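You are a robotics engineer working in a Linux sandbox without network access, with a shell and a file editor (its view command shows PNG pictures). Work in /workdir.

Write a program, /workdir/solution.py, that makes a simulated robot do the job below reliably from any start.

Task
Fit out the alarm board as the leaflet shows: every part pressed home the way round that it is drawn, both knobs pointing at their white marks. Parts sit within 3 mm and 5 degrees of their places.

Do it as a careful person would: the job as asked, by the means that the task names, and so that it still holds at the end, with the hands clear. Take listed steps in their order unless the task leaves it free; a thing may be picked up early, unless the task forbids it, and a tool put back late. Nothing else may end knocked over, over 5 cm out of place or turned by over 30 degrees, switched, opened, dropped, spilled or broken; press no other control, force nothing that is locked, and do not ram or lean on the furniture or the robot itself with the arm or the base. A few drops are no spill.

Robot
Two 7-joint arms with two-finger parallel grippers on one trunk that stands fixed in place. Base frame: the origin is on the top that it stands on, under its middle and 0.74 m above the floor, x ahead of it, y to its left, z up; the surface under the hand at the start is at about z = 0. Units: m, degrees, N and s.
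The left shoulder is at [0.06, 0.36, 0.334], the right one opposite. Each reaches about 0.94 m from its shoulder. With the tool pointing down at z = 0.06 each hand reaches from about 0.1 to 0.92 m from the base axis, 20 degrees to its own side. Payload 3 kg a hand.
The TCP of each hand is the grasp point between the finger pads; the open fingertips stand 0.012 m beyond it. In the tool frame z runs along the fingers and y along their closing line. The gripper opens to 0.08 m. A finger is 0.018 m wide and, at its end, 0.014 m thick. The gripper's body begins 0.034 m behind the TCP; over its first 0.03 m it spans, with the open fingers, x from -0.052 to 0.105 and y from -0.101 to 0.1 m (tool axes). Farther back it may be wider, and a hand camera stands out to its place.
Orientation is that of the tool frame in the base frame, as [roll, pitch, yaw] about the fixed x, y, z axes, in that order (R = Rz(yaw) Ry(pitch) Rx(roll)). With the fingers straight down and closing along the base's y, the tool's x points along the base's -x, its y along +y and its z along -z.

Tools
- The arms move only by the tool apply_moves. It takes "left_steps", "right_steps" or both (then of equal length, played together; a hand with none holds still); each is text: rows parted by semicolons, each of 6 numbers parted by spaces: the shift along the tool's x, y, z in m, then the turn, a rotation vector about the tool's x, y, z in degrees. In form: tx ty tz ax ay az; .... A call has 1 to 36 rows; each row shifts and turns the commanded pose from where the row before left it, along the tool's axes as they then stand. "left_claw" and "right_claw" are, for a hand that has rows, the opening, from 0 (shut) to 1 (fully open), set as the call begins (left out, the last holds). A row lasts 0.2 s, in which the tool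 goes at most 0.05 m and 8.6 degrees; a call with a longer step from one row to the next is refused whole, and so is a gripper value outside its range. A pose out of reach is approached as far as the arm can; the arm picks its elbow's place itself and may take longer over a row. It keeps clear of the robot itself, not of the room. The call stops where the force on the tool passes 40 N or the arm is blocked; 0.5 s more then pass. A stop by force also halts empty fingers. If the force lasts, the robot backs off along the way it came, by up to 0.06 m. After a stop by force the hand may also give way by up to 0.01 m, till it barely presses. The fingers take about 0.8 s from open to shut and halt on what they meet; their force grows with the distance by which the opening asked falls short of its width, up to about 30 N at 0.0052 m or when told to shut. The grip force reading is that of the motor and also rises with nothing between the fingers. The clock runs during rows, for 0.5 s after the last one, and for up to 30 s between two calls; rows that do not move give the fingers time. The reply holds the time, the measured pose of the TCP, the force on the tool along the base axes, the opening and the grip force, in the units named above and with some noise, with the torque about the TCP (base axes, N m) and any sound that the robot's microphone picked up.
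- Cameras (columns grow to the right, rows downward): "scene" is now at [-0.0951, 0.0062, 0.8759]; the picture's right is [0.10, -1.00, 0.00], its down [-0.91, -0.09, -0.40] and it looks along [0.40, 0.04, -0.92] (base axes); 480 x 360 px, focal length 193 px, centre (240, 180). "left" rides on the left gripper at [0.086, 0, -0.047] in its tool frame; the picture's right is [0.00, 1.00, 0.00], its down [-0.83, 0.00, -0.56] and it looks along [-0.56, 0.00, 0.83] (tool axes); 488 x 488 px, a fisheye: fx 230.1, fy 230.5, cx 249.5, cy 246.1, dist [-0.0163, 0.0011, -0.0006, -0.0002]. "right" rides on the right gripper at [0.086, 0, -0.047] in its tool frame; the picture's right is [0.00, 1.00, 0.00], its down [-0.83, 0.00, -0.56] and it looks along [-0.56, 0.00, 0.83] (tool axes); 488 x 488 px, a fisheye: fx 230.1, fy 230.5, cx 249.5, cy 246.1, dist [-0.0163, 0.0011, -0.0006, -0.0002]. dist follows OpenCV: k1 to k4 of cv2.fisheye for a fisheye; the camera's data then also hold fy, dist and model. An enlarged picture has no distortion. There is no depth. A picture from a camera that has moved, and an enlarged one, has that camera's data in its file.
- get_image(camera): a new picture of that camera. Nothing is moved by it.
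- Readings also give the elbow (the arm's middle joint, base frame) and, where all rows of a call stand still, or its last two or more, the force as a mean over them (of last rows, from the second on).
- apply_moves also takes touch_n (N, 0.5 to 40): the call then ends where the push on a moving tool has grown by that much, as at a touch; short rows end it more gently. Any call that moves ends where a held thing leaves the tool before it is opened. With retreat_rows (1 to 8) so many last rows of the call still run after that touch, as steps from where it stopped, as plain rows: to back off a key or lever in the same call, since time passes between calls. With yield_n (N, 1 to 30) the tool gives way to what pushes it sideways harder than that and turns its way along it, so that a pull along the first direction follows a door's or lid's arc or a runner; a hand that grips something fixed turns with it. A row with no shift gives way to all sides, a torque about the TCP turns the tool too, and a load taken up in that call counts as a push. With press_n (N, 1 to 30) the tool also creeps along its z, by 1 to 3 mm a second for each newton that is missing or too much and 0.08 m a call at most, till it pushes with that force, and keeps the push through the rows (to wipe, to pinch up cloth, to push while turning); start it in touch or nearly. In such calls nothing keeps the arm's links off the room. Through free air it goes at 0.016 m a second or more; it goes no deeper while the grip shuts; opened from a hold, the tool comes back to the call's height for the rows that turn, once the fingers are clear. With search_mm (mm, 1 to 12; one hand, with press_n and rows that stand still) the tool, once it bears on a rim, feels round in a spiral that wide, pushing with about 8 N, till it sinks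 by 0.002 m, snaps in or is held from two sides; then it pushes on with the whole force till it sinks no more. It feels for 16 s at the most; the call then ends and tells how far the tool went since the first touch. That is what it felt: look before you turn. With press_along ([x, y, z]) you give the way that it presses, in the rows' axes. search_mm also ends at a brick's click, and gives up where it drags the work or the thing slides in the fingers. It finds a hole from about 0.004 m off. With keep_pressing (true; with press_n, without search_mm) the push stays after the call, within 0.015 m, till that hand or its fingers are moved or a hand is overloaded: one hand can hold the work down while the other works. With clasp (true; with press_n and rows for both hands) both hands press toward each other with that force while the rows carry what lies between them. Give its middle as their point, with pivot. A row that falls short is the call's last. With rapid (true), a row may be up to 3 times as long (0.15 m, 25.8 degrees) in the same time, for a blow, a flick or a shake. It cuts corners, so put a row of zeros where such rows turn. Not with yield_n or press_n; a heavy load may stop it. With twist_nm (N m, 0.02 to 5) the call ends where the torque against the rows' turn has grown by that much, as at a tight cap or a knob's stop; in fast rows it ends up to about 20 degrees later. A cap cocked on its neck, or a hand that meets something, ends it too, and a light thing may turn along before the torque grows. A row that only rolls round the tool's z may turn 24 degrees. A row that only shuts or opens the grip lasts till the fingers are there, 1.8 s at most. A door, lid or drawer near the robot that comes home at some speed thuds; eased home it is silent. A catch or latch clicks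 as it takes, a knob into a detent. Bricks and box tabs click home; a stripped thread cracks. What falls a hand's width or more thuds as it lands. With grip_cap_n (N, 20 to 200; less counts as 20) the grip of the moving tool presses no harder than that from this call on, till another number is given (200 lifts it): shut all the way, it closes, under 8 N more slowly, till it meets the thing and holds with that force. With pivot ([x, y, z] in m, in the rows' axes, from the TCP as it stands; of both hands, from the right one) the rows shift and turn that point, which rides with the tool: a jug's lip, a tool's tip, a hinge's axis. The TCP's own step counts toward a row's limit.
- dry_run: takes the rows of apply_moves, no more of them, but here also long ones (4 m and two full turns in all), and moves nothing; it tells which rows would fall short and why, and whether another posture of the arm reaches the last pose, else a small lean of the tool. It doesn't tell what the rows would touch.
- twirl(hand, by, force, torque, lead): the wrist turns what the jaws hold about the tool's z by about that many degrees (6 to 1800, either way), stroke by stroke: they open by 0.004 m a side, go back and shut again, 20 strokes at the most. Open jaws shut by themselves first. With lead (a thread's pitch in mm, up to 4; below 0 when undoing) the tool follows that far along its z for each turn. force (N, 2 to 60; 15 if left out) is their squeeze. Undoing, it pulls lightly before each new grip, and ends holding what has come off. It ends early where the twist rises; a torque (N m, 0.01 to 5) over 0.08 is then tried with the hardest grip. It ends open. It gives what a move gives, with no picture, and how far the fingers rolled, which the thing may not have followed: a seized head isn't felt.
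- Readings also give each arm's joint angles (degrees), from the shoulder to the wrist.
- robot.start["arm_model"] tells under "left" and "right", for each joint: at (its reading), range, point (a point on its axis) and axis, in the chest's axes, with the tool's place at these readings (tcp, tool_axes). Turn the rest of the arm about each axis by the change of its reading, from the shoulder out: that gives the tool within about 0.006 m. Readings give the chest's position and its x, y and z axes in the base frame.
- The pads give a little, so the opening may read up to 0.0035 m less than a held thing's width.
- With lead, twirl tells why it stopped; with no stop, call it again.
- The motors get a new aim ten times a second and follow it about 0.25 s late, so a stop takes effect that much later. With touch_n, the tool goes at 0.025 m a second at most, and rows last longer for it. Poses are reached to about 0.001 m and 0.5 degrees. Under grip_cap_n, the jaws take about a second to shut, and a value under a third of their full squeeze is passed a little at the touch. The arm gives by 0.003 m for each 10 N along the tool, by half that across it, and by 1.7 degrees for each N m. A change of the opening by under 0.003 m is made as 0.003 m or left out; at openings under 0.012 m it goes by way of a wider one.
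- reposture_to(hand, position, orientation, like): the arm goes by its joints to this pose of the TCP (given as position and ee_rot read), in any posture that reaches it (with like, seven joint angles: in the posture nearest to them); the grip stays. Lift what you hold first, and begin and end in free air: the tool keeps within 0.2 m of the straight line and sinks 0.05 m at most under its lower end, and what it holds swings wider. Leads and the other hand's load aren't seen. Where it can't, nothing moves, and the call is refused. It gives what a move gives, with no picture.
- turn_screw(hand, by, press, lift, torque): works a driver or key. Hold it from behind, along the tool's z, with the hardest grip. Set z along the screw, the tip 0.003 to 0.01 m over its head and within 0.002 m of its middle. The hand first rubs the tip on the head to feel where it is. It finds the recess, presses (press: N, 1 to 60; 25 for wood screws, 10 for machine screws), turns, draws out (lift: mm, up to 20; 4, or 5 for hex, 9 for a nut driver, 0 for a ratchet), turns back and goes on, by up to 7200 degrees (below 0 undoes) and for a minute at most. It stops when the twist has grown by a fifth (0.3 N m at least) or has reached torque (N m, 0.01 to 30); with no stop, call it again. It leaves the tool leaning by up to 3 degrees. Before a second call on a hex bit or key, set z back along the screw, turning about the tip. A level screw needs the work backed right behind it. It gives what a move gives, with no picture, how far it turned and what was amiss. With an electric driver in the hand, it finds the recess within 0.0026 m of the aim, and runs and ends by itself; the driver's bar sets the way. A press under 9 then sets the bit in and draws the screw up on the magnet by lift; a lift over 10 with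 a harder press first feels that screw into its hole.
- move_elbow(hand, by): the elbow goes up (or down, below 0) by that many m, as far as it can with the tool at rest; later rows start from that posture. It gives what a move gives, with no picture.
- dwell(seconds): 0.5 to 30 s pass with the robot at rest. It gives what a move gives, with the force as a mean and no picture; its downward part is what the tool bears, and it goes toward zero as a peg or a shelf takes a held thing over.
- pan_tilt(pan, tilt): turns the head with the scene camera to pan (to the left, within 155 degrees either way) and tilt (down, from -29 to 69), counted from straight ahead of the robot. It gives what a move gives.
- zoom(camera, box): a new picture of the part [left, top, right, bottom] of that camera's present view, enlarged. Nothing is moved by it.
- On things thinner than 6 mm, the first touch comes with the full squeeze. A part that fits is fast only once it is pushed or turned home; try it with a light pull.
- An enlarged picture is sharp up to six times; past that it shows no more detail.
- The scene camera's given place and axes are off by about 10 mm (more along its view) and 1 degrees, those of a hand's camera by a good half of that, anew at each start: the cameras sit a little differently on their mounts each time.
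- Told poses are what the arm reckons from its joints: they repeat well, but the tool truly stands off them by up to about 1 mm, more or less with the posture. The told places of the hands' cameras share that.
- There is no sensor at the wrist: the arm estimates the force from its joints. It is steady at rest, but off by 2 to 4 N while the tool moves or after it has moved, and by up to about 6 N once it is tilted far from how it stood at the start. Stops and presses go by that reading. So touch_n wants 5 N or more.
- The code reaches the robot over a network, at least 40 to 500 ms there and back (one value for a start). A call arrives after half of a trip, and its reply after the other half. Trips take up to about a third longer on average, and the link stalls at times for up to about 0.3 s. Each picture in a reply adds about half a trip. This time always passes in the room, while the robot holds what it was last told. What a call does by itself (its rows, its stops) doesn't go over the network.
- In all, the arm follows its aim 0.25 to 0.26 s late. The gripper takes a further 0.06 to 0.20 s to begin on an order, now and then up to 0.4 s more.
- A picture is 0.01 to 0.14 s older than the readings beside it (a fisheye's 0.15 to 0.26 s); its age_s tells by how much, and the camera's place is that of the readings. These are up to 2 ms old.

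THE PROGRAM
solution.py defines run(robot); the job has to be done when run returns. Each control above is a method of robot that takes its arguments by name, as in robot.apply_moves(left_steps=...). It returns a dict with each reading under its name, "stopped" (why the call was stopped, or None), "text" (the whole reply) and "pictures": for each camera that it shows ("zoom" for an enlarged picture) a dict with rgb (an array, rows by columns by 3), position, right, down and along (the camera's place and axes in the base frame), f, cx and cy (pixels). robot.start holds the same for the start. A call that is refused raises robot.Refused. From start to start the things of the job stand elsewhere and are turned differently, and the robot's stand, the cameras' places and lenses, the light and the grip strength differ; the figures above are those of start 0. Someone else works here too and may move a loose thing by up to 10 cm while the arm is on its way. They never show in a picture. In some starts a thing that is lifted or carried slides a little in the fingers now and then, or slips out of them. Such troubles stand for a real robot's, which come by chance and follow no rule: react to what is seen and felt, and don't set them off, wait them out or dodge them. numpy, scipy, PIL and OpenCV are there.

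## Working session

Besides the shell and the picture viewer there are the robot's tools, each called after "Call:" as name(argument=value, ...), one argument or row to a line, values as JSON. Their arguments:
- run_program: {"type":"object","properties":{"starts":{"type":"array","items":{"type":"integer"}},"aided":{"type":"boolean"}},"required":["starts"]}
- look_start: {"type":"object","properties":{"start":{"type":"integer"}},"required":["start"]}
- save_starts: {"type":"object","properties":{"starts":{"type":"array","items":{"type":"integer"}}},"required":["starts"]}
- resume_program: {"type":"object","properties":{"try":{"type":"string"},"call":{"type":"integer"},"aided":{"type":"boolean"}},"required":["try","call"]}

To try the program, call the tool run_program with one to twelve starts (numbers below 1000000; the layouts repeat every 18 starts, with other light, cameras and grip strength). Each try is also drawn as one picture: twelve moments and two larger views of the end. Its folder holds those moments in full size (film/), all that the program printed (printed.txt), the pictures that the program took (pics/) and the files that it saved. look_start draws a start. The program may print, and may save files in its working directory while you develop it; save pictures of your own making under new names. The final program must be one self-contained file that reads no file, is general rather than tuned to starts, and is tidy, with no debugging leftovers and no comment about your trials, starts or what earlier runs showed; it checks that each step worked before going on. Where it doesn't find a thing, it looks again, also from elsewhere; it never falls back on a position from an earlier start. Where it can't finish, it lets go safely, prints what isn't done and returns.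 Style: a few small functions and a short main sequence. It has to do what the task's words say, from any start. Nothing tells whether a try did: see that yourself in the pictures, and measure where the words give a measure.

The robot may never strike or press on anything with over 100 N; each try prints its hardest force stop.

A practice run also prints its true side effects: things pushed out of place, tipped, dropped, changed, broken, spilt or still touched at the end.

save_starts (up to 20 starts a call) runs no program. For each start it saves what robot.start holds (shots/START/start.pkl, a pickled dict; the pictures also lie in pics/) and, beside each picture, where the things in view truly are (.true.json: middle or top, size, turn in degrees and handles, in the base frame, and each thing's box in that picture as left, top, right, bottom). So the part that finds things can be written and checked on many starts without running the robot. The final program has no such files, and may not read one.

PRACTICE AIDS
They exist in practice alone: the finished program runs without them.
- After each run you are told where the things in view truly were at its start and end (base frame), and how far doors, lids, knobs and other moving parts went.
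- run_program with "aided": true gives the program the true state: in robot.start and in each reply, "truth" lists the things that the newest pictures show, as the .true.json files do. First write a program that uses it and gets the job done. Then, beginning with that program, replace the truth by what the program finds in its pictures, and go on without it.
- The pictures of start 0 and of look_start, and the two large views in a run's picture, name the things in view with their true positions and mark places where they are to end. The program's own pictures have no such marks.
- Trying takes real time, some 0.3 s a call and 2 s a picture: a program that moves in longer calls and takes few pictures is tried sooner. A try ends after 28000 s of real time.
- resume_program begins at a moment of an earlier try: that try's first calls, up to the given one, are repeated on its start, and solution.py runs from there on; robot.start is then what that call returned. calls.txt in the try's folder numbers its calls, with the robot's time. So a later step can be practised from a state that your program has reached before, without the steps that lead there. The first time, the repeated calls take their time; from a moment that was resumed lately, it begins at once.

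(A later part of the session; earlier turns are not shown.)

```bash
cd /workdir; rm -rf runs/*/pics; cat tmp/p1.txt tmp/p2.txt | grep -E "^(6|8) |LOOP|\[\(" ; awk -F'[][]' '$2<=86 || ($2>=290 && $2<=373)' runs/021_start7/trace.txt | grep -v -E "refit|sight_board|touch_n|check_hold" | cut -c1-260 | head -60
```

```text
5 start3 57s rel:R; ter:R; kno:[(([132., 273.,   8.]), 'up0') no grasp, no drag]
6 start2 313s rel:R; ter:R; kno:[(([ 16., 223.,   8.]), 'up0') the left arm found no way][(([ 16., 223.,   8.]), 'up0') the left arm found no way][(([ 16., 223.,   8.]), 'up0') the left arm found no way][(([ 16., 223.,   8.]), 'up0') the left arm found no way][(([ 16., 223.,   8.]), 'up0') the left arm found no way][(([ 16., 223.,   8.]), 'up0') the left arm found no way][(([ 16., 223.,   8.]), 'up0') the left arm found no way][(([ 16., 223.,   8.]), 'up0') the left arm found no way] LOOP; red:R
6 start3 143s rel:R; ter:R; kno:[(([171., 382.,   8.]), 'up0') the right arm found no way][(([171., 382.,   8.]), 'up0') the right arm found no way][(([171., 382.,   8.]), 'up0') the right arm found no way][(([171., 382.,   8.]), 'up0') the right arm found no way][(([171., 382.,   8.]), 'up0') the right arm found no way][(([171., 382.,   8.]), 'up0') the right arm found no way][(([171., 382.,   8.]), 'up0') the right arm found no way][(([171., 382.,   8.]), 'up0') the right arm found no way] LOOP
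6 start6 145s rel:RR; ter:R; red:R
6 start8 173s rel:R; yel:R
6 start9 142s rel:R; ter:RR
6 start11 98s con:R; rel:R; ter:R
6 start12 67s rel:RR; smo:R; yel:D; gre:[(([ 142., -281.,    6.]), 'up0') no grasp, no drag]
6 start15 71s rel:R; ter:R; kno:R
6 start16 145s rel:R; ter:[(([ 350., -101.,   13.]), 'up90') the right arm found no way][(([ 350., -101.,   13.]), 'up90') the right arm found no way][(([ 350., -101.,   13.]), 'up90') the right arm found no way][(([ 350., -101.,   13.]), 'up90') the right arm found no way][(([ 350., -101.,   13.]), 'up90') the right arm found no way][(([ 350., -101.,   13.]), 'up90') the right arm found no way][(([ 350., -101.,   13.]), 'up90') the right arm found no way][(([ 350., -101.,   13.]), 'up90') the right arm found no way] LOOP; kno:[(([243., 538.,   8.]), 'up0') the right arm found no way][(([243., 538.,   8.]), 'up0') the right arm found no way][(([243., 538.,   8.]), 'up0') the right arm found no way][(([243., 538.,   8.]), 'up0') the right arm found no way][(([243., 538.,   8.]), 'up0') the right arm found no way][(([243., 538.,   8.]), 'up0') the right arm found no way][(([243., 538.,   8.]), 'up0') the right arm found no way][(([243., 538.,   8.]), 'up0') the right arm found no way] LOOP
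6 start17 92s rel:R; ter:R; red:R; yel:R; gre:R
7 start16 269s rel:R; ter:R; red:[(([ 140., -181.,    6.]), 'up0') the right arm found no way][(([ 140., -181.,    6.]), 'up0') the right arm found no way][(([ 140., -181.,    6.]), 'up0') the right arm found no way][(([ 140., -181.,    6.]), 'up0') the right arm found no way][(([ 140., -181.,    6.]), 'up0') the right arm found no way][(([ 140., -181.,    6.]), 'up0') the right arm found no way][(([ 140., -181.,    6.]), 'up0') the right arm found no way][(([ 140., -181.,    6.]), 'up0') the right arm found no way] LOOP; yel:[(([ 241., -226.,   11.]), 'up0') the right arm found no way][(([ 241., -226.,   11.]), 'up0') the right arm found no way][(([ 241., -226.,   11.]), 'up0') the right arm found no way][(([ 241., -226.,   11.]), 'up0') the right arm found no way][(([ 241., -226.,   11.]), 'up0') the right arm found no way][(([ 241., -226.,   11.]), 'up0') the right arm found no way][(([ 241., -226.,   11.]), 'up0') the right arm found no way][(([ 241., -226.,   11.]), 'up0') the right arm found no way] LOOP; gre:[(([ 230., -170.,   11.]), 'up0') the right arm found no way][(([ 230., -170.,   11.]), 'up0') the right arm found no way][(([ 230., -170.,   11.]), 'up0') the right arm found no way][(([ 230., -170.,   11.]), 'up0') the right arm found no way][(([ 230., -170.,   11.]), 'up0') the right arm found no way][(([ 230., -170.,   11.]), 'up0') the right arm found no way][(([ 230., -170.,   11.]), 'up0') the right arm found no way][(([ 230., -170.,   11.]), 'up0') the right arm found no way] LOOP
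8 start2 245s rel:R; ter:R; kno:R; red:R
8 start3 153s rel:R; ter:R; kno:R
8 start6 140s rel:RR; ter:R; red:D
8 start8 127s rel:R; smo:R; yel:R
8 start9 91s rel:R; ter:R
8 start11 70s rel:R; ter:R
8 start12 70s rel:RR; smo:R; yel:D
8 start15 67s rel:RR; ter:R; kno:R
8 start16 63s rel:R; ter:R
8 start17 82s rel:R; ter:R; red:R; gre:R
[11] overview ([53, 37, 80, 68, 82, 69], [[524.3  3.9  0. ][ 0.  0. -87.7], [267.1  9.9  0. ][ 0.  0. 179.7], [365.4 297.7  0. ][ -0. -0. -90.], [ 363.9 -223.4  0. ][ -0. -0. -90.]], walls, 736, -612) 3s
[33] calibrate_hand (left, [-0.9 0.7 -4.6][-0.1 -0.1 -0.7], [259.3  2.6  0. ][ 0.  0. 179.9]) 8s
[60] calibrate_hand (right, [ 9.9 4.5 -2.1][0. 0.2 0.2], [259.2  3.5  0. ][ 0.  0. 179.8]) 9s
[67] overview ([54, 37, 54, 78, 68, 80, 83, 70, 82], [[513.8 -6.7  0. ][ 0.  0. -88.4], [259.1  3.8  0. ][ 0.  0. 179.7], [357.7 292.1  0. ][ 0.  0. -89.9], [ 357.1 -230.2  0. ][ 0.  0. -89.9]], walls, 724, -624) 3s
[75] find_parts ([], mem[ 26 -478  4] con[463 387 15] rel[294 375 11] sir[ 323 -146  19] dis[386 296 13] smo[ 429 -227  17] mot[435 -96 14] ter[ 354 -255  18] kno[283 299 15] kno[283 212 13] red[ 279 -145  11] yel[ 165 -236  6] gre[ 276 -315  14]) 21s
[75] ===== memory chip
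[75] PRINT Trying again: no camera gets near enough
[77] overview ([54, 37, 54, 78, 68, 79, 83, 70, 83], [[515.4 -5.4  0. ][ 0.  0. -88.3], [259.1  3.8  0. ][ 0.  0. 179.7], [356.9 291.8  0. ][ 0.  0. -89.9], [ 356.6 -230.2  0. ][ 0.  0. -89.9]], walls, 724, -624) 3s
[85] find_parts ([], mem[ 26 -478  4] con[464 387 14] rel[294 376 12] sir[ 323 -146  18] dis[387 296 13] smo[ 429 -227  17] mot[435 -96 14] ter[ 354 -255  18] kno[283 300 13] kno[283 212 13] red[ 280 -146  9] yel[ 165 -235  8] gre[ 277 -317  11]) 15s
[85] ===== memory chip
[85] PRINT Trying again: no camera gets near enough
[290] settle (relay, np.True_, [93, 26, 30, 93, 93, 93, 93, 35, 51, 93, 51, 51], [292.4, 119.5, 12.6]), up, [-0.0, 0.0, 1.0], yaw 95.2) 3s
[290] choose_grasp (right, q, [ 57., 23.,  7., 130., -6., 27., -27.]), tip, [ 0., 0., 13.]), in-part 0, world 0, w 17.0) 8s
[298]  arrive off [ 0.9 -2.  0.5][ 0.2 -0.4 -0.2] [ 58. 31.  5. 128. -8. 21. -26.]
[299] take_hold ([97], width 16.3) 0s
[302] choose_seat ([ 49.,  6., 16., 156., -4., 19., 68.]), 1) 0s
[316]  apply_moves {press_n: 25} z 39.1 F [-1.7, -2.9, 25.7] snap 
[317]  pressed True relay tool-home [-0.7 -0.1 -0.2][-0.4 -0.3 0.2] F [ 1.  0.5 -7.7] w 16.3
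[321] is_home (relay, np.True_, [90], [ 0. , 0.2, 0.7, -0. ])) 0s
[321] ===== siren
[336] settle (siren, np.False_, [54, 55, 13, 78, 63, 51, 64, 57, 57, 57, 58, 52], [ 323.1, -145.8,  18.8]), up, [0.12, -0.15, 0.98], yaw -132.7) 2s
[336] PRINT Trying again: the siren is not where it was
[342] overview ([54, 37, 54, 78, 68, 80, 83, 71, 83], [[514.8 -4.9  0. ][ 0.  0. -87.9], [259.2  3.7  0. ][ 0.  0. 179.8], [356.3 291.4  0. ][ 0.  0. -89.9], [ 356.2 -230.1  0. ][ 0.  0. -89.9]], walls, 724, -624) 3s
[350] find_parts ([], mem[ 26 -478  4] sir[ 302 -214  17] dis[387 296 13] smo[ 430 -228  14] mot[434 -96 14] ter[ 354 -255  18] kno[283 299 14] kno[282 212 13] red[ 281 -146  6] yel[ 165 -236  5] gre[ 275 -315  14]) 14s
[350] ===== siren
[362] settle (siren, np.True_, [59, 57, 93, 93, 93, 93, 93, 93, 93, 93, 93, 92], [ 302.2, -214.5,  16.6]), up, [0.01, -0.0, 1.0], yaw -142.5) 3s
[362] choose_grasp (left, q, [ 64., 34.,  4., 110., -18., 38., -75.]), tip, [-0.6, 0.2, 11. ]), in-part 9, world 9, w 23.0) 23s
[370] take_hold ([95], width 22.3) 0s
[373] choose_seat ([ 84.,  3., -18., 163., -28.,  7., -122.]), 0) 0s
[373] PRINT Trying again: the left arm found no way
[373] Traceback (most recent call last):
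 File "solution.py", line 1579, in persist
  if step(job, *args):
    ~~~~^^^^^^^^^^^^
 File "solution.py", line 1701, in advance
                             ~~~~~~~~^^^^^^^^^^^
 File "solution.py", line 1549, in advance
  fetch(job, part)
  ~~~~~^^^^^^^^^^^
 File "solution.py", line 1528, in fetch
  insert(job, arm, *way) if way else set_down(job, arm)
  ~~~~~~^^^^^^^^^^^^^^^^
 File "solution.py", line 1488, in insert
  arm.travel(joints, world.terrain())
  ~~~~~~~~~~^^^^^^^^^^^^^^^^^^^^^^^^^
 File "solution.py", line 930, in travel
  raise NoWay(f"the {self.side} arm found no way")
<run_path>.NoWay: the left arm found no way

During handling of the above exception, another exception occurred:

Traceback (most recent call last):
 File "solution.py", line 1708, in run
  try: _run(Spy(robot))
     ~~~~^^^^^^^^^^^^
 File "solution.py", line 1601, in run
  part.done = persist(job, 10, advance, part)
        ~~~~~~~^^^^^^^^^^^^^^^^^^^^^^^^
 File "solution.py", line 1582, in persist
  print("Trying again:", trouble)
```

View /workdir/runs/021_start7/film.png

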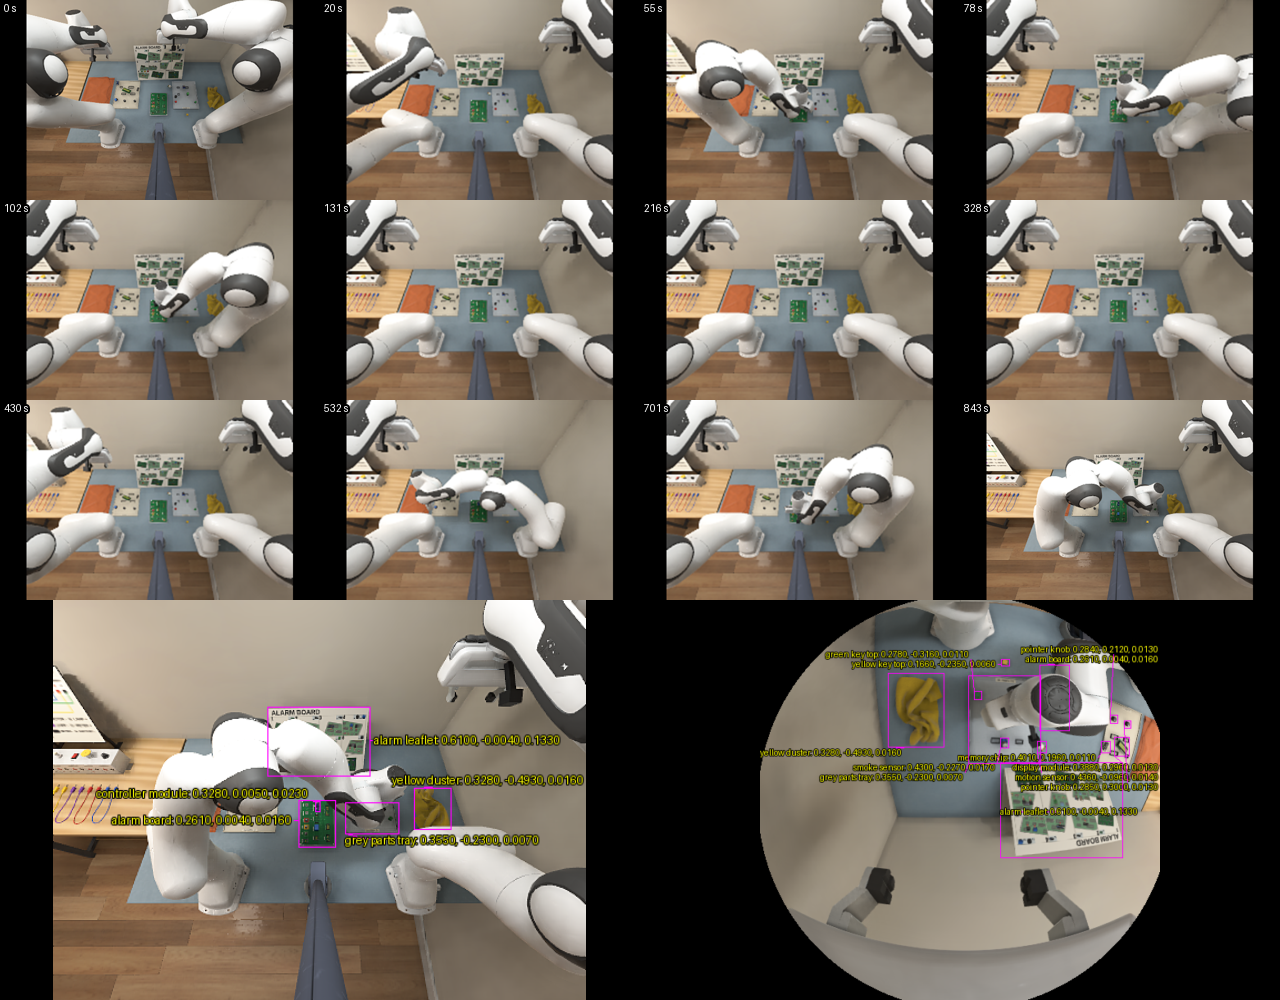

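```bash
cd /workdir && ls && wc -l src/*.py && ls runs | tail -20 && df -h . | tail -1
```

```text
base.py
bench.py
build.sh
cat.py
debug.py
ed.py
exp4.py
exp5.py
exp6.py
mont.py
old
pics
psim.py
rp.py
runs
shots
solution.py
src
start0
t11.py
t12.py
t13.py
t14.py
t15.py
t16.py
t17.py
t20.py
t21.py
t22.py
t23.py
t24.py
t25.py
t26.py
t27.py
t28.py
t9.py
tmp
tools.py
tr.sh
trace.txt
  168 src/arm.py
   85 src/fit.py
   87 src/geo.py
  269 src/job.py
   72 src/kinem.py
  252 src/look.py
   97 src/models.py
  127 src/plan.py
  112 src/search.py
   98 src/shape.py
   98 src/view.py
  133 src/world.py
 1598 total
011_start0
012_start0
013_start0
014_start0
015_start1
015_start2
016_start17
017_start17
018_start12
019_start12
020_start1
020_start12
020_start17
020_start2
021_start3
021_start4
021_start5
021_start6
021_start7
021_start8
/dev/vda        252G  2.9G   79G   4% /
```

```bash
cd /workdir && cat src/job.py
```

```text
from plan import *
# ---------------------------------------------------------------- the job

class Job:
    """The robot, what it knows of the table, and which arm is at work."""

    def __init__(self, robot):
        self.robot, self.world = robot, World()
        self.arms, self.active = [Arm(robot, side) for side in ("left", "right")], None
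        self.setbacks, self.unsure = [], False
        for arm in self.arms:
            arm.slide(shift(-0.03, 0, 0.37 - arm.pose[2, 3]) @ arm.pose, 0.04)
            arm.park(FLAT)
        self.head = Head(robot)

    def use(self, arm):
        """Parks the arm at work unless it is this one."""
        if self.active not in (None, arm):
            self.active.park(self.world.terrain())
        self.active = arm

    def choices(self, arms, tools, costs, terrain, reach, onward=lambda arm, index: 0):
        """The cheapest of the poses that an arm reaches, as (cost, arm, index, posture). Poses that have failed cost more."""
        found, best = [], np.inf
        for index in np.argsort(costs):
            if costs[index] >= best:
                break
            for arm in arms:
                strain, joints = reach(arm, tools[index], terrain)
                if strain < np.inf:
                    cost = costs[index] + strain + 0.3 * (arm is not self.active) + self.doubt(arm, tools[index]) + onward(arm, index)
                    found.append((cost, arm, index, joints))
                    best = min(best, cost)
        return sorted(found, key=lambda choice: choice[0])

    def visits(self, spots, radius):
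        """How many setbacks there have been within a radius of spots."""
        return sum(np.linalg.norm((spots - tool[:3, 3])[..., :2], axis=-1) < radius for _, tool in self.setbacks)

    def doubt(self, arm, tool):
        """The cost of a pose for lying near ones at which an arm has failed."""
        return sum(0.7 + 2.5 * (angle(inverse(tool) @ failed) < 18) for other, failed in self.setbacks
                   if other is arm and distance(tool, failed) < 0.025)

    @contextlib.contextmanager
    def aiming(self, arm, tool):
        """Remembers a pose of the tool if the steps toward it fail."""
        self.setbacks.append((arm, tool))
        yield
        self.setbacks.pop()


def check_hold(job, arm, trust=0.15):
    """Looks at how the part sits between the fingers, with that much trust that it has not slid. Tells whether it is seen."""
    shape, others = arm.part.shape, job.world.things()
    view = arm.picture(apply(arm.pose @ arm.held, shape.centre), shape.radius + 0.012)
    if arm.width < 0.01:
        arm.part.lost_at, arm.part = arm.pose[:3, 3], None
        raise Trouble("a part slipped out")
    before, pads = arm.pose @ arm.held, arm.pose @ shift(0, 0, 0.008)
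    guesses = [(pads @ turn("y", swing) @ inverse(pads) @ before, [3, 1, 3, 2, 10, 3]) for swing in (0, -15, 15)]
    if arm.part.name == "siren":
        guesses += [(before @ turn("z", yaw), [0.6, 0.6, 0.6, 3, 3, 10]) for yaw in range(-45, 45, 15)]
    fits = [fit(shape, guess, [view], spread, others, (2, 1, 0.5, 0.3, 0.2), arm.pose) for guess, spread in guesses]
    fits.append(fit(shape, before, [view], [0.6, 0.6, 0.6, 1, 2, 1.5], others, (0.6, 0.3, 0.2), arm.pose))

    def rating(pose, share):
        slid = np.linalg.norm(apply(pose, shape.corners) - apply(before, shape.corners), axis=1).mean()
        return share + evidence(shape, pose, [view], others) - trust * min(slid / (2 * MM), 1)
    pose, share = max(fits, key=lambda pair: rating(*pair))
    if share > 0.4:
        arm.held = inverse(arm.pose) @ pose
    return share > 0.4


def take_hold(job, part, arm, joints, grip, width):
    """Closes a hand on a part, after a last look at it. Gives that arm."""
    job.use(arm)
    with job.aiming(arm, part.pose @ grip):
        arm.grip(width + 2 * GAP)
        arm.travel(joints, job.world.terrain())
        view = arm.picture(part.middle, part.shape.radius + 0.015)
        pose, share = fit(part.shape, part.pose, [view], [0.7, 0.7, 0.4, 1, 1, 1.5], job.world.things(without=part), (2, 1, 0.5, 0.3))
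        if share < 0.45:
            raise Trouble("it is not where it was")
        arm.arrive(raised(pose @ grip, 0.03))
        arm.arrive(pose @ grip, step=0.004, touch_n=9)
        arm.grip(0)
        if abs(arm.width + 0.7 * MM - width) > 1.6 * MM:
            arm.grip(width + 2 * GAP)
            raise Trouble("the fingers missed it")
    arm.part, arm.held, part.pose, part.plugged = part, inverse(arm.pose) @ pose, None, None
    return arm


def let_go(job, arm):
    """Opens the fingers and draws the hand back."""
    job.world.put(arm.part, arm.pose @ arm.held)
    arm.part = None
    arm.grip(arm.width + 2 * GAP + MM)
    arm.slide(raised(arm.pose, LIFT))


def set_down(job, arm):
    joints, tool = choose_rest(job, arm)
    with job.aiming(arm, tool):
        arm.travel(joints, job.world.terrain())
        rest = tool @ arm.held
        leeway = 0.004 if check_hold(job, arm) else 0.025
        tool = shift(0, 0, np.subtract(*(apply(T, arm.part.shape.corners)[:, 2].min() for T in (rest, tool @ arm.held)))) @ tool
        arm.arrive(shift(0, 0, leeway) @ tool)
    arm.slide(shift(0, 0, -MM) @ tool, step=0.0008, touch_n=5)
    let_go(job, arm)
    job.setbacks.append((arm, tool))


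def drag(job, part, arm, joints, tool, way):
    """Draws a part over the table with the fingertips, to where there is room to take it."""
    job.use(arm)
    with job.aiming(arm, tool):
        arm.grip(0)
        arm.travel(joints, job.world.terrain())
        arm.arrive(shift(0, 0, 0.004) @ tool, step=0.004, touch_n=9)
        if not arm.slide(shift(0, 0, -3 * MM) @ tool, step=0.0006, touch_n=5)["stopped"]:
            raise Trouble("the fingers missed it")
    arm.slide(way @ arm.pose, step=0.002, press_n=6, press_along=(-tool[2, :3]).tolist())
    arm.slide(raised(way @ tool, LIFT))
    job.world.put(part, way @ part.pose)
    job.setbacks.append((arm, tool))


def line_up(job, arm, seat, height, trust=0.15):
    """Brings the held part over its seat by a look at it and at the board. Gives the tool's pose with the part home."""
    if not check_hold(job, arm, trust):
        raise Trouble("it does not show in the hand")
    view = arm.picture(apply(job.world.fixtures[BOARD], seat[:3, 3]), 0.07)
    view.fingers.append((arm.part.shape, arm.pose @ arm.held))
    board = refit(job.world, BOARD, [view], (3, 1.5, 0.7, 0.4, 0.3))
    if board is None:
        raise Trouble("the board is not where it was")
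    home = frame((level(board) @ seat)[:3, :3], apply(board, seat[:3, 3])) @ inverse(arm.held)
    arm.arrive(shift(0, 0, height) @ home)
    return home


def insert(job, arm, joints, number):
    """Presses the held part into one of its seats and lets go."""
    world, part = job.world, arm.part
    seat = inverse(world.fixtures[BOARD]) @ world.seats(part)[number]
    with job.aiming(arm, world.fixtures[BOARD] @ seat @ inverse(arm.held)):
        arm.travel(joints, world.terrain())
        line_up(job, arm, seat, 0.013)
        for trust in (0.15, 0.05, 0.05):
            home = line_up(job, arm, seat, 0.011, trust)
            touch = arm.slide(shift(0, 0, -MM) @ home, step=0.0012, touch_n=6)
            part.pressed = snapped(touch) or arm.press(25) or arm.press(25, search_mm=3)
            if part.pressed or arm.pose[2, 3] - home[2, 3] < 3.5 * MM:
                arm.held = inverse(arm.pose) @ world.seats(part)[number]
                return let_go(job, arm)
            arm.slide(shift(0, 0, 0.013) @ home)
        raise Trouble(f"the {part.name} does not go in")


def adjust(job, part):
    """Takes hold of a part that is in its socket and presses it once more; a knob that is down is turned to its mark."""
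    _, high, _, turned = job.world.misfit(part)
    grasp = choose_grasp(job, part)
    if not grasp:
        raise Trouble(f"no hand gets at the {part.name}")
    arm = take_hold(job, part, *grasp)
    if part.name == "knob" and part.pressed and high < 1.2 * MM:
        arm.slide(arm.pose @ arm.held @ turn("z", -turned) @ inverse(arm.held))
    else:
        arm.press(30)
        part.pressed = True
    let_go(job, arm)


def fetch(job, part):
    """Takes a loose part home if it can; else it is put down or drawn to where it is easier to take."""
    grasp = choose_grasp(job, part)
    awkward = not grasp or job.visits(part.middle, 0.03) > 3
    pull = awkward and choose_drag(job, part)
    if pull:
        return drag(job, part, *pull)
    if not grasp:
        raise Trouble(f"no hand gets at the {part.name}")
    arm = take_hold(job, part, *grasp)
    arm.arrive(shift(0, 0, LIFT) @ arm.pose)
    way = check_hold(job, arm, 0.05) and choose_seat(job, arm)
    insert(job, arm, *way) if way else set_down(job, arm)


def is_home(world, part, views):
    """Whether views show a part, which has been pressed, in its seat."""
    board = refit(world, BOARD, views, (2, 1, 0.5, 0.3))
    if board is None or part.plugged is None:
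        return False
    pose, share = fit(part.shape, board @ part.plugged, views, [0.3, 0.3, 3, 3, 3, 8], world.things(without=part), (3, 2, 1, 0.5, 0.3))
    if share > 0.5:
        world.put(part, level(board) @ inverse(board) @ pose)
    aside, high, tipped, turned = world.misfit(part)
    return part.pressed and share > 0.5 and aside < 1.5 * MM and high < 1.2 * MM and tipped < 3 and abs(turned) < (2 if part.name == "knob" else 4)


def advance(job, part):
    """Takes a part one step on. Tells whether it is seen to be home."""
    if part.pose is None:
        hunt(job, part)
    views = examine(job, part)
    if part.plugged is None:
        fetch(job, part)
    elif is_home(job.world, part, views):
        return True
    else:
        adjust(job, part)
    return part.plugged is not None and is_home(job.world, part, [job.active.picture(part.middle, 0.06)])


def back_off(job):
    """Gets the hand at work clear and empty, with what it held set down."""
    arm = job.active
    if arm:
        if arm.pose[2, 3] < 0.075:
            arm.slide(raised(arm.pose, 0.08 - arm.pose[2, 3]))
        if arm.pose[0, 3] < 0.25:
            arm.slide(shift(0.02) @ arm.pose)
        if arm.part and arm.width > 0.01:
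            set_down(job, arm)
        arm.part = None


def persist(job, tries, step, *args):
    """Repeats a step till it tells that it is done; after any trouble, all is looked for anew."""
    job.setbacks = []
    for _ in range(tries):
        try:
            if job.unsure:
                back_off(job)
                (survey if job.head.calibrated else overview)(job)
                job.unsure = False
            if step(job, *args):
                return True
        except (Trouble, job.robot.Refused) as trouble:
            print("Trying again:", trouble)
            job.unsure = True
    return False


def get_ready(job):
    overview(job)
    for arm in job.arms:
        calibrate_hand(job, arm)
    calibrate_head(job)
    survey(job)
    return True


def run(robot):
    job = Job(robot)
    parts = job.world.parts
    if persist(job, 4, get_ready):
        for part in parts + [part for part in parts if part.name == "knob"]:  # knobs turn freely, so they are checked again
            part.done = persist(job, 10, advance, part)
    with contextlib.suppress(Trouble, robot.Refused):
        back_off(job)
        job.use(None)
    missing = [part.name for part in parts if not part.done]
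    print("Not done: " + ", ".join(missing) if missing else "All parts are home.")
```

```bash
cd /workdir && cat src/plan.py src/arm.py
```

```text
from look import *
# ---------------------------------------------------------------- choosing how to hold and where to put

LEANS = np.arange(-112, 113, 4)  # by how much a part may be turned from upright, about the closing line, when it is set down


def grips(part, yaws, width, x, z, half, leeway):
    """Poses of the tool in a part's frame for one of its GRIPS, as the part now lies, and their costs."""
    offsets = np.unique(np.linspace(-leeway, leeway, 5 if leeway > 5 else 3))
    frames, costs = chain([(shift(x * MM, 0, z * MM) @ turn("z", yaw), 0) for yaw in yaws],
                          [(shift(along * MM), 0.6 * abs(along) / max(leeway, 1)) for along in offsets],
                          [(turn("y", tilt) @ DOWN, 0) for tilt in range(-180, 180, 9 if yaws is ROUND else 4)],
                          [(shift(0, 0, (deep - half) * MM), (6 / deep) ** 2) for deep in (2.4, 3, 3.8, 5, 6.5, 8.5, 11, 14)
                           if deep < half + 9])
    frames = frames @ shift(0, 0, -12 * MM)
    tools = part.pose @ frames
    usable = (slant(tools) < 56) & (np.abs(tools[:, 2, 1]) < 0.72)
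    frames, costs = frames[usable], costs[usable] + slant(tools[usable]) / 60 + 3 * tools[usable, 2, 1] ** 2
    across, sideways, deep = np.moveaxis((part.shape.edges[::2, 0] - frames[:, None, :3, 3]) @ frames[:, :3, :3], 2, 0) / MM
    blocked = (deep < -30) | ((np.abs(across) < 10) & (deep < 13) & (np.abs(sideways) > width / 2 + 0.3))
    return frames, np.where(blocked.any(1), np.inf, costs)


def seatings(world, part, frames, width, terrain, costs):
    """For each of a part's seats and each way of holding it: the tool's pose and its cost."""
    tools = world.seats(part)[:, None] @ frames
    return tools, np.array([terrain.crowding(row, width, costs + np.where(slant(row) < 26, (slant(row) / 14) ** 2, np.inf))
                            for row in tools])


def rests(shape, frames, width, costs, drop=0.0):
    """For each of the LEANS and each way of holding a shape: the tool's pose to set it down on the origin, and its cost.

    The part will tip on till its middle is lowest. It should not tip far, and it should end as upright as can be.
    """
    poses = np.tile(np.eye(4), (len(LEANS), len(frames), 1, 1))
    for row, lean in zip(poses, LEANS):
        row[:, :3, :3] = Rotation.from_rotvec(np.radians(lean) * frames[:, :3, 1]).as_matrix()
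        row[:, :2, 3], row[:, 2, 3] = -row[:, :2, :3] @ shape.centre, drop - (row[:, 2, :3] @ shape.corners.T).min(1)
    heights = np.pad(poses[..., 2, :] @ np.r_[shape.centre, 1], ((1, 1), (0, 0)), constant_values=1)
    ends = np.arange(len(LEANS))[:, None] + np.argmin([heights[:-2], heights[1:-1], heights[2:]], 0) - 1
    for _ in range(5):
        ends = np.take_along_axis(ends, ends, 0)
    costs = costs + 8 + ndimage.maximum_filter1d(np.abs(LEANS[ends]), 3, 0) / 11 + np.abs(LEANS[ends] - LEANS[:, None]) / 6
    tools = poses @ frames
    return tools, np.array([FLAT.crowding(row, width, cost + slant(row) / 60) for row, cost in zip(tools, costs)])


def best_grasp(job, part, terrain, grip):
    """The best way to use one of a part's GRIPS, as a list of at most one (cost, arm, posture above it, frame, width).

    Best is a hold in which the part goes straight home; next best one in which it can be stood upright.
    """
    width, (frames, costs) = grip[1] * MM, grips(part, *grip)
    costs = terrain.crowding(part.pose @ frames, width, costs)
    frames, costs = frames[costs < np.inf], costs[costs < np.inf]
    if not len(frames):
        return []
    homes, homing = seatings(job.world, part, frames, width, terrain, costs)
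    laying = rests(part.shape, frames, width, costs)[1].min(0)
    least = np.minimum(homing.min(0), laying)

    def onward(arm, k):
        found = job.choices([arm], homes[:, k], homing[:, k], terrain, Arm.reach_down)
        return min([laying[k] + 0.5] + [choice[0] for choice in found]) - least[k]
    found = job.choices(job.arms, part.pose @ frames, least, terrain, Arm.reach_down, onward)
    return [(cost, arm, joints, frames[k], width) for cost, arm, k, joints in found[:1] if cost < np.inf]


def choose_grasp(job, part):
    """An arm, its posture above a part, the tool's pose in the part's frame and the part's width there, or None."""
    terrain = job.world.terrain(without=part)
    options = [option for grip in GRIPS[part.name] for option in best_grasp(job, part, terrain, grip)]
    return min(options, key=lambda option: option[0])[1:] if options else None


def choose_seat(job, arm):
    """The posture above the seat that suits the held part best and the number of that seat, or None."""
    terrain, hold = job.world.terrain(), shift(0, 0, 0.8 * MM) @ inverse(arm.held)
    tools, costs = seatings(job.world, arm.part, hold[None], arm.width + 0.7 * MM, terrain, np.zeros(1))
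    for _, _, number, joints in job.choices([arm], tools[:, 0], costs[:, 0], terrain, Arm.reach_down):
        return joints, number


def choose_rest(job, arm):
    """A posture and the tool's pose below it to set the held part down on a free spot."""
    terrain, shape = job.world.terrain(), arm.part.shape
    spots = floor_spots(terrain, (0.33, 0), (0.2, 0.5), 0.02)
    tight, roomy = (terrain.height(spots, margin) - terrain.height(spots, -margin) < MM
                    for margin in (int(shape.radius / MM) + extra for extra in (3, 18)))
    places = np.where(tight, 1.5 * ~roomy, np.inf) + 2 * (terrain.height(spots, 112) > 0.05) + 2 * job.visits(spots, 0.05)
    places += 2 * np.linalg.norm(spots - arm.pose[:3, 3], axis=1)
    places += 5 * np.linalg.norm(spots - [0.36, job.world.fixtures[BOARD][1, 3], 0], axis=1) + 25 * np.maximum(0, 0.28 - spots[:, 0])
    for drop in (0, 0.005, 0.012):
        holds, costs = (row[:, 0] for row in rests(shape, inverse(arm.held)[None], arm.width, np.zeros(1), drop))
        tools, costs = chain([(shift(*spots[k]), places[k]) for k in np.argsort(places)[:60]],
                             [(turn("z", yaw), 0) for yaw in range(0, 360, 24)], [(holds[k], costs[k]) for k in np.argsort(costs)[:4]])
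        costs = terrain.crowding(tools, arm.width, costs + 3 * (tools @ arm.held)[:, 0, 2] ** 2)
        for _, _, k, joints in job.choices([arm], tools, costs, terrain, Arm.reach_down):
            return joints, tools[k]
    raise Trouble("there is no free spot for it")


def drags(job, part, terrain):
    """The best few shifts that take a part into the open without meeting anything."""
    ways = np.array([apply(turn("z", yaw), [far, 0, 0]) for yaw in range(0, 360, 15) for far in (0.015, 0.03, 0.05, 0.07)])
    swept = apply(part.pose, part.shape.edges[:, 0]) + np.linspace(0, 1, 36)[:, None, None, None] * ways[:, None]
    gaps = (swept[..., 2] - terrain.height(swept)).clip(max=0).sum(2)
    costs = np.where((gaps < gaps[0] - 5 * MM).any(0), np.inf, 10 * np.linalg.norm(ways, axis=1))
    costs += 2 * job.visits(part.middle + ways, 0.035)
    for margin, high in ((2, 0.008), (8, 0.008), (16, 0.008), (26, 0.008), (35, 0.1), (55, 0.1), (75, 0.1)):
        costs += terrain.height(part.middle + ways, int(part.shape.radius / MM) + margin) > high
    return [shift(*ways[k]) for k in np.argsort(costs)[:6] if costs[k] < np.inf]


def choose_drag(job, part):
    """An arm, its posture above a part, the tool's pose with its shut fingers on the part and a shift for it, or None."""
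    terrain, points = job.world.terrain(without=part), apply(part.pose, part.shape.edges[:, 0])
    top = points[points[:, 2] > points[:, 2].max() - 0.5 * MM].mean(0)
    tools, leans = chain([(shift(*top) @ turn("z", yaw), 0) for yaw in range(0, 360, 15)],
                         [(turn("y", tilt) @ DOWN @ shift(9 * MM * np.sign(tilt), 0, -12 * MM), abs(tilt) / 30)
                          for tilt in (-48, -40, -32, -24, 24, 32, 40, 48)])
    for way in drags(job, part, terrain):
        costs = terrain.crowding(way @ tools, 0, terrain.crowding(tools, 0, leans))
        found = job.choices(job.arms, tools, costs, terrain, Arm.reach_down, lambda arm, k: arm.reach_down(way @ tools[k], terrain)[0])
        for _, arm, k, joints in (choice for choice in found if choice[0] < np.inf):
            return arm, joints, tools[k], way
from world import *
from view import *
from kinem import *
# ---------------------------------------------------------------- an arm with its gripper and camera

LIFT = 0.055
GIVE = 0.3 * MM  # how far the arm yields to one newton
MOUNT = np.array([0.086, 0, -0.047])  # the camera in the tool's frame
STILL = np.zeros((1, 6))


class Trouble(Exception):
    """A step did not work."""


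class NoWay(Trouble):
    """An arm cannot get to a posture."""


def snapped(reply):
    return any(sound in str(reply.get("heard")) for sound in ("snap", "click"))


def raised(tool, height):
    """The tool drawn back as steeply as it can be without its fingers moving sideways."""
    return shift(*height * unit(UP - tool[2, 1] * tool[:3, 1])) @ tool


class Arm:
    def __init__(self, robot, side):
        self.robot, self.side, self.kinematics = robot, side, Kinematics(robot.start, side)
        self.read(robot.start)
        self.lens = robot.start["pictures"][side]
        self.camera = frame((inverse(self.pose) @ camera_pose(self.lens))[:3, :3], MOUNT)
        self.correction, self.table_colour = np.eye(4), None
        y = self.kinematics.points[0, 1]
        self.parking, self.other_shoulder = shift(0.36, y, 0.55) @ DOWN, np.array([[0.06, k - y, 0.334] for k in (-0.06, 0.06)])
        self.part = self.held = None  # what it holds, and where in the tool's frame

    def read(self, reply, aim=None):
        """Takes in a reply. Where the tool got to its aim, that is more exact than the reading."""
        attitude = Rotation.from_euler("xyz", reply[self.side + "_ee_rot"], degrees=True)
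        self.pose = frame(attitude.as_matrix(), reply[self.side + "_position"])
        if aim is not None and distance(aim, self.pose) < 2 * MM and angle(inverse(aim) @ self.pose) < 1.5:
            self.pose = aim
        self.joints, self.width = np.radians(reply[self.side + "_joint angles"]), reply[self.side + "_gripper_width"]
        return reply

    def move(self, rows, aim=None, **options):
        options[self.side + "_steps"] = "; ".join(" ".join(f"{value:.6f}" for value in row) for row in rows)
        return self.read(self.robot.apply_moves(**options), aim)

    def grip(self, width):
        self.move(STILL, self.pose, **{self.side + "_claw": float(np.clip(width / 0.08, 0, 1))})

    def slide(self, target, step=0.012, **options):
        """Moves the tool straight to a pose."""
        change = inverse(self.pose) @ target
        count = int(min(35, max(np.linalg.norm(change[:3, 3]) / step, angle(change) / 4))) + 1
        spin = rotvec(change) / count
        return self.move([np.r_[change[:3, 3] / count @ twist(np.r_[0, 0, 0, k * spin])[:3, :3], np.degrees(spin)]
                          for k in range(count)], target, **options)

    def arrive(self, target, **options):
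        """Moves the tool straight to a pose that it should reach freely."""
        reply = self.slide(target, **options)
        if reply["stopped"] or distance(self.pose, target) > 3 * MM:
            raise Trouble(f"the {self.side} hand did not get through")

    def press(self, force, **options):
        """Pushes down and takes the load off again. Tells whether something snapped in.

        Under load the arm gives way outward, so the push leans a little toward its shoulder.
        """
        up = unit(UP + 0.15 * unit((self.pose[:3, 3] - self.kinematics.points[0]) * [1, 1, 0])) @ self.pose[:3, :3]
        reply = self.move(STILL.repeat(10, 0), press_n=force, press_along=(-up).tolist(), **options)
        load = reply[self.side + "_contact_force"][2]
        after = self.move(np.tile(np.r_[up * GIVE * (load - 3) / 2, 0, 0, 0], (2, 1))) if load > 6 else reply
        return snapped(reply) or snapped(after)

    def room(self, balls, terrain):
        apart = np.linalg.norm(balls[:, :, None] - self.other_shoulder, axis=3).min((1, 2))
        return np.minimum(terrain.headroom(balls), apart - 0.145)

    def reach(self, pose, terrain, like=None):
        """The cost of the best posture for a pose, infinite if there is none, and its joint angles."""
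        options = self.kinematics.postures(pose)
        costs = self.kinematics.strain(options) + (0 if like is None else ((options - like) ** 2).sum(1))
        best = np.argsort(costs)[:90:3]
        if not len(best):
            return np.inf, None
        room = self.room(self.kinematics.forward(options[best])[1], terrain)
        costs = costs[best] + np.where(room < 0, np.inf, np.maximum(0, 1 - room / 0.04))
        return costs.min(), options[best[costs.argmin()]]

    def reach_down(self, pose, terrain):
        """The same for a pose that is approached from above; the joint angles are those up there."""
        cost, low = self.reach(pose, terrain)
        if cost > 2.5:
            return np.inf, None
        more, high = self.reach(raised(pose, LIFT), terrain, low)
        return (cost + more if more < cost + 1 else np.inf), high

    def route(self, goal, terrain, lift, band):
        """Postures on a way to a goal that is kept up by lift, and within a band across the middle of the table."""
        first, last = self.kinematics.forward(np.array([self.joints, goal]))[0][:, :3, 3]
        count = int(max(np.linalg.norm(last - first) / 0.18, np.abs(goal - self.joints).max() / 1.2)) + 1
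        stops = []
        for share in np.linspace(0, 1, count + 1):
            between, point = self.joints + share * (goal - self.joints), first + share * (last - first)
            pose = self.kinematics.forward(between[None])[0][0]
            pose[:3, 3] = np.clip(point[0], 0.38 - band, 0.38 + band), point[1], max(point[2], min(first[2], last[2]) + lift)
            if 0 < share < 1 or np.linalg.norm(pose[:3, 3] - point) > 0.01:
                cost, joints = self.reach(pose, terrain, between)
                stops.append(joints if cost < np.inf else between)
        return [*stops, goal]

    def risk(self, stops, terrain):
        """A cost for the stretches of a route that come close to something; infinite if it would touch."""
        path = np.concatenate([np.linspace(a, b, int(np.abs(b - a).max() / 0.025) + 2) for a, b in zip([self.joints, *stops], stops)])
        tools, balls = self.kinematics.forward(path)
        load = apply(self.held, self.part.shape.corners) if self.part else np.zeros((0, 3))
        near, far = terrain.clearance(tools, np.r_[HAND_POINTS, finger_points(self.width), load], (5, 20))
        room = self.room(balls, terrain)
        touching = (near < 3 * MM) | (room < -5 * MM)
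        return np.inf if touching[touching.argmin():].any() else np.sum((far < 0.014) | (room < 0.01))

    def travel(self, goal, terrain):
        """Takes the arm to a posture by the safest of several routes."""
        ways = list(itertools.product((0, 0.03, 0.07, 0.14, 0.26), (1, 0.1, 0.03)))
        for _ in range(3):
            routes = [self.route(goal, terrain, *way) for way in ways]
            risks = [self.risk(stops, terrain) + 40 * lift + len(stops) for stops, (lift, _) in zip(routes, ways)]
            if min(risks) == np.inf:
                break
            try:
                for joints in routes[np.argmin(risks)]:
                    self.swing(joints)
                return
            except self.robot.Refused:
                ways = [way for way, risk in zip(ways, risks) if risk > min(risks)]
        raise NoWay(f"the {self.side} arm found no way")

    def swing(self, joints):
        pose = self.kinematics.forward(joints[None])[0][0]
        attitude = Rotation.from_matrix(pose[:3, :3]).as_euler("xyz", degrees=True)
        reply = self.read(self.robot.reposture_to(hand=self.side, position=pose[:3, 3].tolist(), orientation=attitude.tolist(),
                                                  like=np.degrees(joints).tolist()), pose)
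        if reply["stopped"]:
            raise Trouble(f"the {self.side} arm was stopped on its way")

    def park(self, terrain):
        if distance(self.pose, self.parking) > 0.01:
            options = self.kinematics.postures(self.parking)
            self.travel(options[self.kinematics.strain(options).argmin()], terrain)

    def picture(self, point, radius):
        """An enlarged view of what lies within a radius of a point."""
        self.read(self.robot.dwell(seconds=0.5))
        seen = apply(inverse(self.pose @ self.correction @ self.camera), point)
        half = int(np.clip(self.lens["f"] * np.arctan(radius / np.linalg.norm(seen)), 41, 140))
        middle = self.lens["f"] * np.arccos(unit(seen)[2]) * unit(seen[:2]) + [self.lens["cx"], self.lens["cy"]]
        column, row = np.clip(middle, half, len(self.lens["rgb"]) - half).astype(int).tolist()
        picture = self.robot.zoom(camera=self.side, box=[column - half, row - half, column + half, row + half])["pictures"]["zoom"]
        self.pose[:3, 3] = picture["position"] - self.pose[:3, :3] @ MOUNT
        fingers = [(FINGER, self.pose @ turn("z", way) @ shift(0, self.width / 2)) for way in (0, 180)]
        view = View(picture, seen[2], self.pose, fingers).correct(self.correction)
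        return view if self.table_colour is None else view.balance(self.table_colour)
```

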